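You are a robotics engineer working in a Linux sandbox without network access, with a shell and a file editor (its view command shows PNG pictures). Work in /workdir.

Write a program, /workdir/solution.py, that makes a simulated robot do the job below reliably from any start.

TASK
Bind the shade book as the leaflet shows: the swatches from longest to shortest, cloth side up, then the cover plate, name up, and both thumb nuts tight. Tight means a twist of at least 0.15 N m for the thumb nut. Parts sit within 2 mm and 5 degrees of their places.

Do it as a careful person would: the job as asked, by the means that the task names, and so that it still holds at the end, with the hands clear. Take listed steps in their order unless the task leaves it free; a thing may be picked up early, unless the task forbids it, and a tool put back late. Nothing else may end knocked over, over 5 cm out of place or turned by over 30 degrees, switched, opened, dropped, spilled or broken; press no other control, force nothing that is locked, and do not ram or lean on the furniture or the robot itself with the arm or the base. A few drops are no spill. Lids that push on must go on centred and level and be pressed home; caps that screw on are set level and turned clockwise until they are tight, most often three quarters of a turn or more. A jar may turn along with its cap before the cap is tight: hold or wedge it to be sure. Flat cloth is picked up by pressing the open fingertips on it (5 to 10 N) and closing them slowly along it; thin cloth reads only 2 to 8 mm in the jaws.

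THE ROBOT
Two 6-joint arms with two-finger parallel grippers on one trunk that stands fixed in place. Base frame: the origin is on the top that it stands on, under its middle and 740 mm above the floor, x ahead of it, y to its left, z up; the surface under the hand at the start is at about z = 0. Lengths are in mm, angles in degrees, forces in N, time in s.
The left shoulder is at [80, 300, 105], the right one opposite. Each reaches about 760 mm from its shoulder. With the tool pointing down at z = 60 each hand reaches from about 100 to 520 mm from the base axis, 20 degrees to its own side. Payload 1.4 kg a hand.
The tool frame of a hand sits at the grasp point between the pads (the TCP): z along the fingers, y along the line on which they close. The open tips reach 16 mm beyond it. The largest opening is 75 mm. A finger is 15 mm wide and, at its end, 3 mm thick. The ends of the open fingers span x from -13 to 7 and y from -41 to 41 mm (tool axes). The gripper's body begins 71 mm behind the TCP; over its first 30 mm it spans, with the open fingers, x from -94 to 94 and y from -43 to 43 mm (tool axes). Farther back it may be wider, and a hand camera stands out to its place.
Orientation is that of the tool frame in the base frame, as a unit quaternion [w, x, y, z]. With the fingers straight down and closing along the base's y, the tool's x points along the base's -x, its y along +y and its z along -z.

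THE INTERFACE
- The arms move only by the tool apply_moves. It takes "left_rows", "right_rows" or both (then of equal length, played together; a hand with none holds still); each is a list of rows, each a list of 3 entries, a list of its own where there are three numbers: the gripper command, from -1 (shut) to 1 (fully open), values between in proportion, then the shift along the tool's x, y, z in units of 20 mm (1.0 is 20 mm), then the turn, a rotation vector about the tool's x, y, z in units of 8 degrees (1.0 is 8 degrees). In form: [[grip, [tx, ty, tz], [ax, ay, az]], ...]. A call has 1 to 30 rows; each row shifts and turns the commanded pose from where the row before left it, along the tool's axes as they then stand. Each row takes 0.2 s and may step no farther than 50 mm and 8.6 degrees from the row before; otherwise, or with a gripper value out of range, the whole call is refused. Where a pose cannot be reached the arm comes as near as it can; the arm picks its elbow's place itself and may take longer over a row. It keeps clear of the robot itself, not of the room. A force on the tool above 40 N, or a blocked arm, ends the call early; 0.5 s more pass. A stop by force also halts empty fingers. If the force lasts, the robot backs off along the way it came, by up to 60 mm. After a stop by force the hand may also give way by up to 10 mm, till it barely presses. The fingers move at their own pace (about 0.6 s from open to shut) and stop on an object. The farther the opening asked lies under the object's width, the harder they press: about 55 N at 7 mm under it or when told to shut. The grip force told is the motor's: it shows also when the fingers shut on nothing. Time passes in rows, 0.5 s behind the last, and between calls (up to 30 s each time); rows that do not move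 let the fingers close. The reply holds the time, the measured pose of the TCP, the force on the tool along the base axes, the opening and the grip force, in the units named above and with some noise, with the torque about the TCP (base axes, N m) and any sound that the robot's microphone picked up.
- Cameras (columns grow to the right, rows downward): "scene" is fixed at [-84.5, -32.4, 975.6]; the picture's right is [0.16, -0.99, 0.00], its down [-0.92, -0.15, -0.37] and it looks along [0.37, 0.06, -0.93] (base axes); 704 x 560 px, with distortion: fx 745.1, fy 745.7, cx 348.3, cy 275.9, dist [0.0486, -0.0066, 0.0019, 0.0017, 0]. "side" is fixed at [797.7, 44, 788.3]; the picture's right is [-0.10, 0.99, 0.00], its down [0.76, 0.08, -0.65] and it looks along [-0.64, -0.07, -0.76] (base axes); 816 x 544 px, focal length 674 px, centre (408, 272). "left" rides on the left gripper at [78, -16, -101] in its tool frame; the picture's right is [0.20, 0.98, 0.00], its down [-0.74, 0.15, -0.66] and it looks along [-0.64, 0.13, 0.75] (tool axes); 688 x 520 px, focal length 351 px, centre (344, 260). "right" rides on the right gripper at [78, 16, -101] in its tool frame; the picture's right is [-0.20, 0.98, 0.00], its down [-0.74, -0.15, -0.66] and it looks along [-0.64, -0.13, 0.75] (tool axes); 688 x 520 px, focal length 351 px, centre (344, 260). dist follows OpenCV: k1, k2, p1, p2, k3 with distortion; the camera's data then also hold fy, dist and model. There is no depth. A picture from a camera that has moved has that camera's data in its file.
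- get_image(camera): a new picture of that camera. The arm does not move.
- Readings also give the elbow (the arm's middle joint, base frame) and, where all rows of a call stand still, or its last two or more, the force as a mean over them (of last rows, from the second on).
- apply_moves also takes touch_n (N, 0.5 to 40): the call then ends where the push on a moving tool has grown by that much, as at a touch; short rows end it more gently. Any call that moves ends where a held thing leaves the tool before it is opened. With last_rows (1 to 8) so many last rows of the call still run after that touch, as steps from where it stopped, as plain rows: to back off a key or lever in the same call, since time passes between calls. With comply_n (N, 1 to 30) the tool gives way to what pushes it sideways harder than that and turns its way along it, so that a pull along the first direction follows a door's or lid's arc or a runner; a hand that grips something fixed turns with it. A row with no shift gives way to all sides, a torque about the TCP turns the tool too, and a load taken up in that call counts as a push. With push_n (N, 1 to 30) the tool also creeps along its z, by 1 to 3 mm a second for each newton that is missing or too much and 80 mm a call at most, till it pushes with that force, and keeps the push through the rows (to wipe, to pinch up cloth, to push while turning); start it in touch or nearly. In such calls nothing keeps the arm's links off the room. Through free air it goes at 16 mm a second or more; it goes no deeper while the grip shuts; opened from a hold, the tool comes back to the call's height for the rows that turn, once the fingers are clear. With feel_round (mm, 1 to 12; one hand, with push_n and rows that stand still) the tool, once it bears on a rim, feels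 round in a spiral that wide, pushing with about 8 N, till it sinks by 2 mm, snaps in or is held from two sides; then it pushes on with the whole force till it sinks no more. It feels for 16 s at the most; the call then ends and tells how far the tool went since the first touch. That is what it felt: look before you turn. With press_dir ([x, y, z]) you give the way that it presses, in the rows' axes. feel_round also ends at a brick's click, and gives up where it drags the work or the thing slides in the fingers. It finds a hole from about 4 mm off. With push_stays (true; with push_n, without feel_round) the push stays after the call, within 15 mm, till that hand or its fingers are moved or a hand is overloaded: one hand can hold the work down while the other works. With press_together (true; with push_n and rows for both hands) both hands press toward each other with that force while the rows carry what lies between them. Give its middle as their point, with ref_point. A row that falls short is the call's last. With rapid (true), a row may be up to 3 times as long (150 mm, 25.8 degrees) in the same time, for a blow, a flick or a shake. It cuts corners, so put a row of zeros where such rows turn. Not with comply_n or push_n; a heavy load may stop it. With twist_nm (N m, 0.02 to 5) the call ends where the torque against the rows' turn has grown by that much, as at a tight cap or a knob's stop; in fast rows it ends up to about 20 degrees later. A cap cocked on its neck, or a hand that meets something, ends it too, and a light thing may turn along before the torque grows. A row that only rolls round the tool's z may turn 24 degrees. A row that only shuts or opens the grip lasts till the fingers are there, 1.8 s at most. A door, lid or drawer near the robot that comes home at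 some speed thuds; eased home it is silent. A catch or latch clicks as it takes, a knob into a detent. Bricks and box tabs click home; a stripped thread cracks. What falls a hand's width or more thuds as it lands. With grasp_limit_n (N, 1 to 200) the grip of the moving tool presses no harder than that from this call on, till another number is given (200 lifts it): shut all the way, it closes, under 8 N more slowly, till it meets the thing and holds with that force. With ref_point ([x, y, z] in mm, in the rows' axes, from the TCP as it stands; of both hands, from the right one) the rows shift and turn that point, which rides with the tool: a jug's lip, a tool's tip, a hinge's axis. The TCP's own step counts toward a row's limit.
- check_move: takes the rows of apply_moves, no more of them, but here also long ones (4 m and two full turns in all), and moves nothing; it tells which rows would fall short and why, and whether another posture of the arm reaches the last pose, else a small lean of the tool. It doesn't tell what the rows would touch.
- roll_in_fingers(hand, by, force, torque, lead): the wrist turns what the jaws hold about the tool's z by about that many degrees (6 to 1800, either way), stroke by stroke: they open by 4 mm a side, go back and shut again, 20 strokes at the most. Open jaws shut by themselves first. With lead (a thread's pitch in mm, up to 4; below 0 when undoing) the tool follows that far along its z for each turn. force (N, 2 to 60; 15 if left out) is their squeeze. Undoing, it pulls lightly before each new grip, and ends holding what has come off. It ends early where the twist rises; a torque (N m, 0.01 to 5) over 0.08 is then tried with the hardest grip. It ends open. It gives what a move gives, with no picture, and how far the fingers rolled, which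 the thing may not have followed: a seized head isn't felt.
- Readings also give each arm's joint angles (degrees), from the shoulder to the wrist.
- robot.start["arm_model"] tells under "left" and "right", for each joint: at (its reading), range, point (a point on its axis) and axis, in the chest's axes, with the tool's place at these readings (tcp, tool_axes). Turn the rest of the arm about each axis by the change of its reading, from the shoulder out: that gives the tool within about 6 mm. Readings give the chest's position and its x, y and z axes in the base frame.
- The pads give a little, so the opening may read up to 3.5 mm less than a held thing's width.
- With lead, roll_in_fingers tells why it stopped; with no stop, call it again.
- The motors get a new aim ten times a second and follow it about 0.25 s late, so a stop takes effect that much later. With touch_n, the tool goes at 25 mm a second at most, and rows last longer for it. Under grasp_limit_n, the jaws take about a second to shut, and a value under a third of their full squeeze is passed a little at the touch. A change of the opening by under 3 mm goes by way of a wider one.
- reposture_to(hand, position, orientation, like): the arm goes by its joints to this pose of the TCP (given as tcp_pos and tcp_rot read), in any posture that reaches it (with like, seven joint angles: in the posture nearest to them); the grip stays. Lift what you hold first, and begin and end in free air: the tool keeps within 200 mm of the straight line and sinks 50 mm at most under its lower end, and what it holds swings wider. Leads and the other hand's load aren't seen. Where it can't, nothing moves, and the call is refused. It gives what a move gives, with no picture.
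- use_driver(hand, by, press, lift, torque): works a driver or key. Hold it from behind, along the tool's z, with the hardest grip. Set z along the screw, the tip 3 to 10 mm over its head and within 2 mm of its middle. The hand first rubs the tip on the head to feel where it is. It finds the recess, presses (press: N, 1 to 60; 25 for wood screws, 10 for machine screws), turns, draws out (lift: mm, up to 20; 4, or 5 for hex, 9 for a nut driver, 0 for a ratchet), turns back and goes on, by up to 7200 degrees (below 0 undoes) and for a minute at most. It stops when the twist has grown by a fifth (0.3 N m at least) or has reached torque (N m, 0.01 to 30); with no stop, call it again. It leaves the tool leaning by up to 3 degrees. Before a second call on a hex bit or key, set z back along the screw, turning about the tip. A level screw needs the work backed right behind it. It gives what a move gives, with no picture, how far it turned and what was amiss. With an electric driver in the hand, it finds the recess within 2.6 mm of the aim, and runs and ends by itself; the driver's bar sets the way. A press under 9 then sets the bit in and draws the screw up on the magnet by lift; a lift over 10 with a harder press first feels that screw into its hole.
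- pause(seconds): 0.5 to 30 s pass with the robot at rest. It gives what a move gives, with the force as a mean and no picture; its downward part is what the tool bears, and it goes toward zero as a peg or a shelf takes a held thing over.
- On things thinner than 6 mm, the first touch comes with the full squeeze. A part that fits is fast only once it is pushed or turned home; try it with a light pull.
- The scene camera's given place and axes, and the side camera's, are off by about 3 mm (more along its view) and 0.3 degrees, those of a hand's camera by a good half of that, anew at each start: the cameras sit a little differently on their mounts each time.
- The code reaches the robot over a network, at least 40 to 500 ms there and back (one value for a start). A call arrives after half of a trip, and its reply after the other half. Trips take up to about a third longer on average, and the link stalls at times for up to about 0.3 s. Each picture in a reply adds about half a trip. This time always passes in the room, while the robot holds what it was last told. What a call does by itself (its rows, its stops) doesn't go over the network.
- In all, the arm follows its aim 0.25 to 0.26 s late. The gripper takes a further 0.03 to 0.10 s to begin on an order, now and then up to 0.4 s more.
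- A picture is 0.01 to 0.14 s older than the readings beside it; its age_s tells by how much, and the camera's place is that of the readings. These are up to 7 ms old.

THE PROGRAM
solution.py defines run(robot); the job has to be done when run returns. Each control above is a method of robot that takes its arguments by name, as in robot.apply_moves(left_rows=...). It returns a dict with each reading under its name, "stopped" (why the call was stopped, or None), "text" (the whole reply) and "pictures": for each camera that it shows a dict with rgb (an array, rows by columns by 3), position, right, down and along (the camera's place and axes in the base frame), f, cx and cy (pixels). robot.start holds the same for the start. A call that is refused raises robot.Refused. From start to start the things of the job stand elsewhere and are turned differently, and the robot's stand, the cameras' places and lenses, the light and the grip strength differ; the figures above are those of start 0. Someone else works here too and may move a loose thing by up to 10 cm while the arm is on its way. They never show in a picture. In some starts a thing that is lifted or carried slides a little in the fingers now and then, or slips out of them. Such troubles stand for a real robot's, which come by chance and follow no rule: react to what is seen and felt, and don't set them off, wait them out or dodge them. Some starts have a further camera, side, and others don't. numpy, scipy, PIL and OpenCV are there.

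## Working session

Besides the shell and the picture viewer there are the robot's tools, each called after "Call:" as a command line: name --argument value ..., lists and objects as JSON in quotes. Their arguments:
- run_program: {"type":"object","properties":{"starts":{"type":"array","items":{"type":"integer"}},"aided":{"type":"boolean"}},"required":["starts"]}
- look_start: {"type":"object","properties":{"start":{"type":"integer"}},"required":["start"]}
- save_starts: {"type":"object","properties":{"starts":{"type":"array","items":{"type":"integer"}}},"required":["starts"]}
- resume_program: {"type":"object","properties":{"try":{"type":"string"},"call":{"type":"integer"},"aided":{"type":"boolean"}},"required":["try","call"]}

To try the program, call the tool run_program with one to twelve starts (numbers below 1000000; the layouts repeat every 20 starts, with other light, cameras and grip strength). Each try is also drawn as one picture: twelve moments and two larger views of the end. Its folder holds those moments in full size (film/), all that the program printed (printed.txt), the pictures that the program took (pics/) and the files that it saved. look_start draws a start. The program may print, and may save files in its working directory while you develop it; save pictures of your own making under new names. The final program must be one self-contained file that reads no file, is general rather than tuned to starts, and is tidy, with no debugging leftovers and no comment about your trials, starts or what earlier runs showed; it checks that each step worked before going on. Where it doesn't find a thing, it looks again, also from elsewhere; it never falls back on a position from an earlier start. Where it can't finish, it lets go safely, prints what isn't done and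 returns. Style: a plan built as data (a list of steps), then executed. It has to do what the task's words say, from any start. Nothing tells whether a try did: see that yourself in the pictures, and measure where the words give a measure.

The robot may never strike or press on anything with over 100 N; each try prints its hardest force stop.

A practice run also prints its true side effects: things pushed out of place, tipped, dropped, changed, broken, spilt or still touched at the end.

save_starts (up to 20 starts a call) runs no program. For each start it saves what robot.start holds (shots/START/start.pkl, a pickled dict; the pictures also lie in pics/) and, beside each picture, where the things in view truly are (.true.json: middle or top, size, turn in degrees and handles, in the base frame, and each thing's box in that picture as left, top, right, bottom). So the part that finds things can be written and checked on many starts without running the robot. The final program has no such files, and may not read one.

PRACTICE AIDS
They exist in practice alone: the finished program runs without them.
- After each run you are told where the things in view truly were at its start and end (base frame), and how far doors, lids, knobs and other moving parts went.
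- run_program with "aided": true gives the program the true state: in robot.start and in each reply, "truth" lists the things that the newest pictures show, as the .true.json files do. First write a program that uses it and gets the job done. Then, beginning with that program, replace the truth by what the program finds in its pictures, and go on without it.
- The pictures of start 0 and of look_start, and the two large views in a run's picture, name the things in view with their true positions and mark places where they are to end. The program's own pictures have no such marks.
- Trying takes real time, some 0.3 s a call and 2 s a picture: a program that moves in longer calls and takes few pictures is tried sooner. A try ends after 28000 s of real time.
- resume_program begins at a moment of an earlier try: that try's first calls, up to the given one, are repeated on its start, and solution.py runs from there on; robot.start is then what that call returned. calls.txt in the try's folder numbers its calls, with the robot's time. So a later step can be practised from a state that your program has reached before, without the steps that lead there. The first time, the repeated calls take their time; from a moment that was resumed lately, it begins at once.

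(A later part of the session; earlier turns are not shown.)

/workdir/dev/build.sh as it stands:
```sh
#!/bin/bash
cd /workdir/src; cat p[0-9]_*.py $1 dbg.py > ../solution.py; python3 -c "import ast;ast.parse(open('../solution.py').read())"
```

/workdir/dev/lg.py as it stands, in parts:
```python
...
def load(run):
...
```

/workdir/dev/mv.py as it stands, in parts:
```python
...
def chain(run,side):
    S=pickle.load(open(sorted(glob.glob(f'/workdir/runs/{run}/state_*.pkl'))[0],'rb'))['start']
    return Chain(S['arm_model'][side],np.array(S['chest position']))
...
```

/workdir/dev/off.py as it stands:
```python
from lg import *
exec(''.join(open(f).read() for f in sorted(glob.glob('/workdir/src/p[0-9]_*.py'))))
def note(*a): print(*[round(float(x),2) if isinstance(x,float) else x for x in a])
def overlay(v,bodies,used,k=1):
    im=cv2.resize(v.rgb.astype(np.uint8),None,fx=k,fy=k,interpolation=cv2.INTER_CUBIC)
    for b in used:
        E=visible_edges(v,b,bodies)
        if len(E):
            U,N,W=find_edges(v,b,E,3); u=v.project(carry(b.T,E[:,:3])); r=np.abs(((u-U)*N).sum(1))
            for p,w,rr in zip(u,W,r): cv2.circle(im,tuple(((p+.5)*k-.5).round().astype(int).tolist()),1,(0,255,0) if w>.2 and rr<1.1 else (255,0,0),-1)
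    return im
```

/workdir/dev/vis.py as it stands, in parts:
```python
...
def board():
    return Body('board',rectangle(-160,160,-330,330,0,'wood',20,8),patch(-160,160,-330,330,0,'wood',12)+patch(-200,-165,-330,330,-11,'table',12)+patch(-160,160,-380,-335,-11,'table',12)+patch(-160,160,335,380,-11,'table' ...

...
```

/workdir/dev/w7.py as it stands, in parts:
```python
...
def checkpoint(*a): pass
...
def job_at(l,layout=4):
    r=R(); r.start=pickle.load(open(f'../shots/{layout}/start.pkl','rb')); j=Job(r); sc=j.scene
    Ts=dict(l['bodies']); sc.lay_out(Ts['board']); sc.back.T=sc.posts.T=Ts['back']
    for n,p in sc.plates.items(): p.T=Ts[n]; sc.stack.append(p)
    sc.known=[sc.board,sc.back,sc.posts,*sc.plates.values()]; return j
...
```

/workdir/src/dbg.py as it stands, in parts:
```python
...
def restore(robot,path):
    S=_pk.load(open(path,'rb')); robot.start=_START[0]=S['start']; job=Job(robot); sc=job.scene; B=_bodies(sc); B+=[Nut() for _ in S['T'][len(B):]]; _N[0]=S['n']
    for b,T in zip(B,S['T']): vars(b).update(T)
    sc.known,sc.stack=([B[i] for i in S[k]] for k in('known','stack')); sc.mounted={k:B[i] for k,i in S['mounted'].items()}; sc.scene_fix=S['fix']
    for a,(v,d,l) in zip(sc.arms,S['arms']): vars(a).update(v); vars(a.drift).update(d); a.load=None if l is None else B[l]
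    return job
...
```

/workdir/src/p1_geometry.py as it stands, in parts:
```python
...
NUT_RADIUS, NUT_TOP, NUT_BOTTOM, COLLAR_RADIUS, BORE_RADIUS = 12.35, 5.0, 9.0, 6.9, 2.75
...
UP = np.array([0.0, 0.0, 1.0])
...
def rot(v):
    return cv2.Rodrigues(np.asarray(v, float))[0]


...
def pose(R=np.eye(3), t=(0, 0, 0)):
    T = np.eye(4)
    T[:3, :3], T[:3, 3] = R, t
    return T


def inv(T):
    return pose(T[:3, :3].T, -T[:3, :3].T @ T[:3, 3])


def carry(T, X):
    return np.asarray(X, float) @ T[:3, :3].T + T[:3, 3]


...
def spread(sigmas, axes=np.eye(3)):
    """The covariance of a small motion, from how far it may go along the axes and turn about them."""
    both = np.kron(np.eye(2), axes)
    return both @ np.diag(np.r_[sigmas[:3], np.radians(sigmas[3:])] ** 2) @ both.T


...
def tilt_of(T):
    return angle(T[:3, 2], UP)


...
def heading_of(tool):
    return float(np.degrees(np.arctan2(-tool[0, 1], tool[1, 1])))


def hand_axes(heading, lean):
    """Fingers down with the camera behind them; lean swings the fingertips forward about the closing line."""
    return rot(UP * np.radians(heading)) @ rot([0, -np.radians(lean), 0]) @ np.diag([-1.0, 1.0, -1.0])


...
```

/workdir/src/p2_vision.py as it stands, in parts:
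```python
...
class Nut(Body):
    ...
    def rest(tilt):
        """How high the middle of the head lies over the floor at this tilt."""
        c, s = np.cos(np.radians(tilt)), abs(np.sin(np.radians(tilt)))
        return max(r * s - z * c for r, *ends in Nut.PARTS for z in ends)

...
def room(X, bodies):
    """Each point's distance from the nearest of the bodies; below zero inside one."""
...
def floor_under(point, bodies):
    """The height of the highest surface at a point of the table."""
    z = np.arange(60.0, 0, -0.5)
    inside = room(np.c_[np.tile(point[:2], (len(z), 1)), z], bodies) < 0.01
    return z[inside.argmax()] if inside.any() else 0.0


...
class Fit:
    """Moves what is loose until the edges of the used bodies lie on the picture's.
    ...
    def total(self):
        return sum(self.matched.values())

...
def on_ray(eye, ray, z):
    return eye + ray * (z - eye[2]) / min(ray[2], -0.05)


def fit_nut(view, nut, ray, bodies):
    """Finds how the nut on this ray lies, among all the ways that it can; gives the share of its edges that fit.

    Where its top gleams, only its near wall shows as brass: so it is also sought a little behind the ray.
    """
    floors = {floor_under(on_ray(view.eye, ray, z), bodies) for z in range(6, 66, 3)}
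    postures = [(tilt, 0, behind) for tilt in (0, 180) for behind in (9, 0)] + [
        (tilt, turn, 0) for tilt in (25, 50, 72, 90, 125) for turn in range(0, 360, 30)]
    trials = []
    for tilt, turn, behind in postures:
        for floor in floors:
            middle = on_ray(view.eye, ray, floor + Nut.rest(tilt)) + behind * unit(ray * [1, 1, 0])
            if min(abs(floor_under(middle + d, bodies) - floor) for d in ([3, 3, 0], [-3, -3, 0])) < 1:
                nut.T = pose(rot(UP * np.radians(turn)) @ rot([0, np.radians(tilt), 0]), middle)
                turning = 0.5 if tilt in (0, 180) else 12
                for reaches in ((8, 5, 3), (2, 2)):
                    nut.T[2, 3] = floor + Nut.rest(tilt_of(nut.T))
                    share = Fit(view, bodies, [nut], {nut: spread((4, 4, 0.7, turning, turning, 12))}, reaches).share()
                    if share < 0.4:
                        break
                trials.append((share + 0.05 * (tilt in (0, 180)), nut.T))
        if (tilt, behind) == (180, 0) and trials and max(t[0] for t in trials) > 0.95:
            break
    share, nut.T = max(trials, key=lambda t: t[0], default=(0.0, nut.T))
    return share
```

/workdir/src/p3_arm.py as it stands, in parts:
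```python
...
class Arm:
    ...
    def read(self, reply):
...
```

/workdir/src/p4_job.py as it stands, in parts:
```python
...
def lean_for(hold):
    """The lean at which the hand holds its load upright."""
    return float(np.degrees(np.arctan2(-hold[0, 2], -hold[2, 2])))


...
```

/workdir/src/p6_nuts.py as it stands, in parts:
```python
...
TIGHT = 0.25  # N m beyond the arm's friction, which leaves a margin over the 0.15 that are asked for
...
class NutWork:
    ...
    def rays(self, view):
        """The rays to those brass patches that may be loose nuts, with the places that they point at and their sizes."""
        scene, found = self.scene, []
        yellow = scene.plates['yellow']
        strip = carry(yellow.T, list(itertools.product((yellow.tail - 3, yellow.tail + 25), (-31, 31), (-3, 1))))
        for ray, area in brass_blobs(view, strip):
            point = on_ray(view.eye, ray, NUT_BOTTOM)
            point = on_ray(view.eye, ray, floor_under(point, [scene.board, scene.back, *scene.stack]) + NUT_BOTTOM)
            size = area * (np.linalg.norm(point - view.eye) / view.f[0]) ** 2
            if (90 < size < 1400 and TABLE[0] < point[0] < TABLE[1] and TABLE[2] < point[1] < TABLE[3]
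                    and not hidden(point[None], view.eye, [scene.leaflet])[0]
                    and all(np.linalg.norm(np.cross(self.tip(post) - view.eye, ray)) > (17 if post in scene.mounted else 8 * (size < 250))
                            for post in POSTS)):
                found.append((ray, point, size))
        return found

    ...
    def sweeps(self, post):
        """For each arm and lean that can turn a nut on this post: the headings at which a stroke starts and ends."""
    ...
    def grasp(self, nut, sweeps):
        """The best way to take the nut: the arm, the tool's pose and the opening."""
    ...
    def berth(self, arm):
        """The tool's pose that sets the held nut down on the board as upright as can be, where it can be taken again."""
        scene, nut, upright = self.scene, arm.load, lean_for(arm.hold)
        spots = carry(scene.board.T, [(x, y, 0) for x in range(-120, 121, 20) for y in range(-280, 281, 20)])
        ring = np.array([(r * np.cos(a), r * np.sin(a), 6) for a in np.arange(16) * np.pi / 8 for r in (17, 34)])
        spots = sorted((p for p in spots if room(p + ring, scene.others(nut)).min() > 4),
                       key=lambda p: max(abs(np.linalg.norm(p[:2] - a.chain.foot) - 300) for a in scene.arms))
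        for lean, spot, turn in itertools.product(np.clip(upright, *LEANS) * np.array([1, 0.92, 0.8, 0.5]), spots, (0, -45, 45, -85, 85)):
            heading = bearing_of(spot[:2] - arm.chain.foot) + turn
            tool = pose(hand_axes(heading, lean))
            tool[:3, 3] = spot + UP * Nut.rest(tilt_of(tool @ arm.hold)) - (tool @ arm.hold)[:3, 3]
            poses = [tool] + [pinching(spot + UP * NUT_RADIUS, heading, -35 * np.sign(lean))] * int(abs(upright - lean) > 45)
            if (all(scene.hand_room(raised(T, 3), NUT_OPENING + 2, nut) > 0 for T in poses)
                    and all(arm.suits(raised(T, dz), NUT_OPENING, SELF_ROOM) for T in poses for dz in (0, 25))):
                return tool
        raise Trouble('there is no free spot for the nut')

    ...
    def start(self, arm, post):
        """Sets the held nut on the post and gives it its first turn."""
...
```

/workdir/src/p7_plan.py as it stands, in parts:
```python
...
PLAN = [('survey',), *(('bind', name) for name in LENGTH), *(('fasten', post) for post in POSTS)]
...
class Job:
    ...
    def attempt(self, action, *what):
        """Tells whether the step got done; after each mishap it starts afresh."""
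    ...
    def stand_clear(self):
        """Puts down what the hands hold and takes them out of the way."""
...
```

```bash
cd /workdir/src; python3 - <<'E'
def sub(f,a,b,n=1):
    s=open(f).read(); assert s.count(a)>=1,(f,a); open(f,'w').write(s.replace(a,b) if n==0 else s.replace(a,b,n))
sub('p2_vision.py',"""                    share = Fit(view, bodies, [nut], {nut: spread((4, 4, 0.7, turning, turning, 12))}, reaches).share()
""","""                    fit = Fit(view, bodies, [nut], {nut: spread((4, 4, 0.7, turning, turning, 12))}, reaches)
                    share = min(fit.share(), fit.total() / 40)
""")
sub('p6_nuts.py',"""            point = on_ray(view.eye, ray, NUT_BOTTOM)
            point = on_ray(view.eye, ray, floor_under(point, [scene.board, scene.back, *scene.stack]) + NUT_BOTTOM)
""","""            points = on_ray(view.eye, ray, np.arange(66.0, 8, -1)[:, None])
            point = points[(room(points - UP * NUT_BOTTOM, [scene.fixtures, scene.board, scene.back, *scene.stack]) < 0.5).argmax()]
""")
E
cd ../dev; python3 w7.py "[('013_start41',[47,48]),('013_start42',[48,49,53,54])]"
cat > w8.py <<'E'
from w7 import *
import off
L=load('013_start44'); j=job_at(L[43]); sc=j.scene
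rng=np.random.default_rng(int(sys.argv[1])); sw=j.nuts.sweeps('far')
a=np.linspace(0,2*np.pi,24,endpoint=False)
hull=np.array([(r*np.cos(t),r*np.sin(t),z) for r,z0,z1 in Nut.PARTS for z in (z0,z1) for t in a])
def drop(x,y,tilt,turn):
    n=Nut(); n.T=pose(rot(UP*np.radians(turn))@rot([0,np.radians(tilt),0]),(x,y,floor_under(np.array([x,y,0]),sc.known)+Nut.rest(tilt)))
    return n if room(carry(n.T,hull),sc.known+[sc.fixtures,sc.leaflet]).min()>-0.6 else None
cases=[(137,-314,0,0),(151,-304,0,0),(146,-322,0,0),(132,-217,0,0),(102,-375,0,0),(251,-382,180,0),(261,-356,90,90),(261,-360,90,-90),(261,-363,90,0),(164,-6,90,0),(164,-6,90,90),(167,-200,180,0),(167,-200,0,0),(175,-200,90,0)] if sys.argv[1]=='0' else []
k=0
while k<int(sys.argv[2]):
    c=cases[k] if k<len(cases) else (round(rng.uniform(110,520)),round(rng.uniform(-450,120)),rng.choice([0,90,180]),round(rng.uniform(0,360)))
    n=drop(*c)
    if n is None and k>=len(cases): continue
    k+=1
    if n is None: print(c,'collides'); continue
    t=time.time(); print(c,round(n.T[2,3]),end=' ')
    try:
        arm,tool,op=j.nuts.grasp(n,sw); hold=inv(tool)@n.T; arm.hold=pose(hand_axes(0,lean_for(hold)).T,hold[:3,3]*[1,0,1]); arm.load=n; arm.gap=23; t1=time.time()
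        b=j.nuts.berth(arm); print('        berth',b[:3,3],round(lean_for(inv(b))),round(heading_of(b)),'tilt',round(tilt_of(b@arm.hold)),f'{t1-t:.0f}s {time.time()-t1:.0f}s')
    except Trouble as e: print('FAIL',e,f'{time.time()-t:.0f}s')
    for a_ in sc.arms: a_.load=None
E
OMP_NUM_THREADS=1 python3 w8.py 0 14
```

```text
013_start41 47 right truth [(array([390., -21.,  59.]), 0), (array([ 184., -398.,    7.]), 0)]
013_start41 48 scene truth [(array([390., -21.,  59.]), 0), (array([ 184., -398.,    7.]), 0)]
     [ 186.8  -395.28    9.  ] 493 -> 0 [0. 0. 0.] 0 0.0s
     [393.38 -19.15  57.  ] 376 -> 0 [0. 0. 0.] 0 0.0s
013_start42 48 left truth [(array([440.,  81.,  59.]), 0), (array([ 254., -276.,    7.]), 0)]
     [445.4   80.64  57.  ] 492 -> 0.75 [445.63  80.89  57.21] 0 2.6s
013_start42 49 left truth [(array([441.,  79.,  55.]), 0), (array([ 254., -276.,    7.]), 0)]
     [443.52  76.65  57.  ] 470 -> 1.0 [443.62  75.88  56.66] 0 0.1s
013_start42 53 scene truth [(array([441.,  79.,  55.]), 0), (array([ 261., -259.,   12.]), 90)]
     [445.42  76.52  57.  ] 363 -> 0 [0. 0. 0.] 0 0.0s
     [ 262.67 -261.35    9.  ] 256 -> 0 [0. 0. 0.] 0 0.0s
013_start42 54 right truth [(array([441.,  79.,  55.]), 0), (array([ 261., -259.,   12.]), 90)]
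     [ 261.27 -257.43    9.  ] 417 -> 0.7 [ 260.49 -259.32   12.15] 91 0.9s
sweeps far [('right', 15, 120), ('right', 20, 120), ('right', 25, 120), ('right', 30, 120), ('left', 20, 100), ('left', 25, 120), ('left', 30, 120)]
(137, -314, 0, 0) 9 grasp 167.91 right [ 137.45 -314.78   20.82] lean -32.0 heading -60.0 bank 0.0 pinch [-5.5 -0.  10.5] 35.0 own 14.698334192983054 free 2.294079820976016
        berth [219.01  81.22  31.82] -32 152 tilt 0 10s 1s
(151, -304, 0, 0) 9 grasp 140.45 right [ 152.02 -305.02   21.9 ] lean -22.0 heading -45.0 bank 0.0 pinch [-3.5  0.  12.5] 42.0 own 18.596642282166144 free 0.11265167482613503
        berth [221.18  80.36  32.9 ] -22 -18 tilt 0 9s 0s
(146, -322, 0, 0) 9 grasp 141.26 right [ 147.27 -324.2    19.3 ] lean -22.0 heading -60.0 bank 0.0 pinch [-1.5 -0.  10.5] 35.0 own 18.053174607553032 free 0.5018367393824463
        berth [222.23  80.02  30.3 ] -22 -18 tilt 0 8s 0s
(132, -217, 0, 0) 9 grasp 31.3 left [ 130.71 -212.17   18.35] lean 20.0 heading -75.0 bank 0.0 pinch [-1.5 -0.  10.5] 42.0 own 45.68648469152811 free 2.6591499894195056
        berth [216.86  84.84  29.35] 20 -54 tilt 0 2s 0s
(102, -375, 0, 0) 9 grasp 316.57 right [ 110.11 -377.5    20.77] lean -32.0 heading -0.0 bank 12.0 pinch [ 0.5 -0.  14.5] 42.0 own 3.7663662954353256 free 0.17397104782102346
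        berth [212.63  84.58  32.03] -32 152 tilt 0 9s 1s
(251, -382, 180, 0) 5 grasp 304.7 right [ 251.66 -384.45   16.58] lean -40.0 heading -75.0 bank 0.0 pinch [-5.5 -0.  10.5] 42.0 own 98.88200975049514 free 0.952530082902322
        berth [ 248.16 -157.3    26.46] 48 -10 tilt 92 4s 1s
(261, -356, 90, 90) 12 grasp 147.68 right [ 261.   -352.74   20.59] lean 38.0 heading -90.0 bank 0.0 pinch [2.5 0.  8.5] 42.0 own 88.55864161255013 free 1.6319478011699018
        berth [ 261.53 -266.64   25.25] -44 -73 tilt 8 2s 1s
(261, -360, 90, -90) 12 grasp 125.42 right [ 261.   -365.6    21.36] lean -40.0 heading -90.0 bank 0.0 pinch [-1.5  0.  10.5] 42.0 own 115.81418187284788 free 3.732249831049345
        berth [211.42  83.48  26.15] 48 -18 tilt 2 1s 0s
(261, -363, 90, 0) 12 grasp 164.72 right [ 264.29 -365.53   24.24] lean -22.0 heading -0.0 bank 12.0 pinch [-1.5  0.  12.5] 42.0 own 69.71262998190976 free 2.170008745136304
        berth [215.83  71.31  29.07] 48 67 tilt 20 2s 0s
(164, -6, 90, 0) 12 grasp 162.93 right [160.23  -6.    23.04] lean -22.0 heading -0.0 bank 0.0 pinch [-7.5  0.   8.5] 42.0 own 53.94641248292834 free 1.9217913097802706
        berth [209.01  84.26  21.93] 48 -18 tilt 20 4s 0s
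(164, -6, 90, 90) 12 grasp 156.42 left [161.96  -1.51  21.95] lean 38.0 heading -90.0 bank 12.0 pinch [ 2.5 -0.  10.5] 42.0 own 27.48440488997076 free 0.8801123355586373
        berth [302.97 249.29  26.69] -44 71 tilt 8 3s 1s
(167, -200, 180, 0) 5 grasp 316.97 right [ 162.42 -200.     17.15] lean 5.0 heading -0.0 bank 0.0 pinch [-3.5  0.  12.5] 42.0 own 38.152751839413085 free 1.9392995624938476
        berth [ 264.05 -123.45   35.02] -44 -43 tilt 131 13s 1s
(167, -200, 0, 0) 9 grasp 5.81 right [ 162.83 -200.     18.75] lean 15.0 heading -0.0 bank 0.0 pinch [-1.5  0.  10.5] 42.0 own 24.54925602617169 free 3.1103056370844353
        berth [218.2   76.96  29.75] 15 67 tilt 0 2s 0s
(175, -200, 90, 0) 12 grasp 177.02 right [ 171.98 -200.     24.89] lean -22.0 heading -0.0 bank 0.0 pinch [-7.5  0.  10.5] 42.0 own 58.53797657363499 free 0.8248599177093299
        berth [207.6   84.71  23.27] 48 -18 tilt 20 4s 0s
```

```bash
cd /workdir/src; python3 - <<'E'
def sub(f,a,b,n=1):
    s=open(f).read(); assert s.count(a)>=1,(f,a); open(f,'w').write(s.replace(a,b) if n==0 else s.replace(a,b,n))
sub('p6_nuts.py',"""                       key=lambda p: max(abs(np.linalg.norm(p[:2] - a.chain.foot) - 300) for a in scene.arms))""",
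"""                       key=lambda p: max(np.linalg.norm(p[:2] - a.chain.foot) for a in scene.arms)
                       + abs(np.linalg.norm(p[:2] - arm.chain.foot) - 280) + 0.3 * abs(p[0] - scene.board.T[0, 3]))""")
E
cd ../dev; cat > r1.py <<'E'

RESUME={}
def run(robot):
    import glob,pickle
    t=robot.start['t']; best=None
    for f in glob.glob('/workdir/runs/0*_start*/state_*.pkl'):
        pass
    path=open('/workdir/dev/resume.txt').read().split()[0]
    job=restore(robot,path); sc=job.scene
    for a in sc.arms: a.read(robot.r.start)
    for i,step in enumerate(PLAN[1:]):
        if step[0]=='bind' and sc.plates[step[1]] in sc.stack: continue
        if step[0]=='fasten' and step[1] in sc.mounted and sc.mounted[step[1]].twist>=TIGHT: continue
        if not job.attempt(*step): print('Not done',step); break
        checkpoint(job,step)
    job.stand_clear()
E
cat e9.py | head -20; sed -i '/t=robot.start/d;/for f in glob/d;/^        pass/d' r1.py; echo /workdir/runs/013_start44/state_200.pkl > resume.txt; ./build.sh ../dev/r1.py; sed -n 198,203p ../runs/013_start44/calls.txt | cut -c1-150; (OMP_NUM_THREADS=1 timeout 1500 python3 w8.py 1 120 > mc1.txt 2>&1 &)
```

```text
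def tnut():
    t = _LOG[-1].get('truth') or []
    t = t['things'] if isinstance(t, dict) else t
    return [(x['centre'], x['yaw'], x['tilt'], x['foot_top_z']) for x in t if 'nut' in x['name'] and x['centre'][2] > 30]


def stroke(job, arm, point, a0, a1, lean, step=7.5, **options):
    q, path = arm.joints, []
    for a in np.linspace(a0, a1, int(abs(a1 - a0) / step) + 2):
        q = arm.joints_for(pinching(point, a, lean), q)
        path.append(q)
    path = np.array(path)
    lead = FRICTION * np.clip(np.gradient(path, axis=0) / np.radians(0.02 * step), -1, 1)
    try:
        arm.play(list(path + lead), **options)
    except Trouble as e:
        return str(e)

198 407.7 s get_image
199 410.9 s apply_moves
200 413.9 s apply_moves
201 414.9 s get_image
202 416.1 s check_move
203 421.5 s apply_moves
```

```bash
cd /workdir; cat dev/resume.txt; cat dev/build.sh; ls src dev runs; wc -l src/*.py; grep -c . dev/mc1.txt; grep FAIL dev/mc1.txt | head -30; ps aux | grep python | head
```

```text
/workdir/runs/013_start44/state_200.pkl
#!/bin/bash
cd /workdir/src; cat p[0-9]_*.py $1 dbg.py > ../solution.py; python3 -c "import ast;ast.parse(open('../solution.py').read())"
dev:
build.sh
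cam.py
e1.py
e10.py
e2.py
e3.py
e4.py
e5.py
e6.py
e7.py
e8.py
e9.py
kin.py
lg.py
mc1.txt
mot.py
mv.py
off.py
pnp.pkl
r1.py
resume.txt
t1.py
t10.py
t11.py
t12.py
t13.py
t2.py
t3.py
t4.py
t5.py
t6.py
t7.py
t8.py
t9.py
u1.py
u2.py
u3.py
u4.py
u5.py
u6.py
u7.py
v1.py
v2.py
v3.py
view.py
vis.py
w1.py
w2.pkl
w2.py
w3.py
w4.py
w5.py
w6.py
w7.py
w8.py

runs:
002_start7
003_start1
004_start0
004_start4
005_start4
006_start4
007_start4
008_start0
008_start19
008_start4
009_start4
010_start21
010_start22
010_start24
011_start21
011_start22
011_start23
011_start24
012_start21
013_start41
013_start42
013_start44
013_start47
014_start13
014_start24
014_start4
014_start44
015_start13
015_start24
015_start4
015_start44

src:
dbg.py
old
p1_geometry.py
p2_vision.py
p3_arm.py
p4_job.py
p5_plates.py
p6_nuts.py
p7_plan.py
   65 src/dbg.py
  168 src/p1_geometry.py
  476 src/p2_vision.py
  308 src/p3_arm.py
  256 src/p4_job.py
  167 src/p5_plates.py
  302 src/p6_nuts.py
   63 src/p7_plan.py
 1805 total
0
agent     3054  0.0  0.0   7696  3240 ?        S    19:43   0:00 timeout 1500 python3 w8.py 1 120
agent     3079  0.0  0.0   4320  2672 ?        S    19:44   0:00 grep python
```

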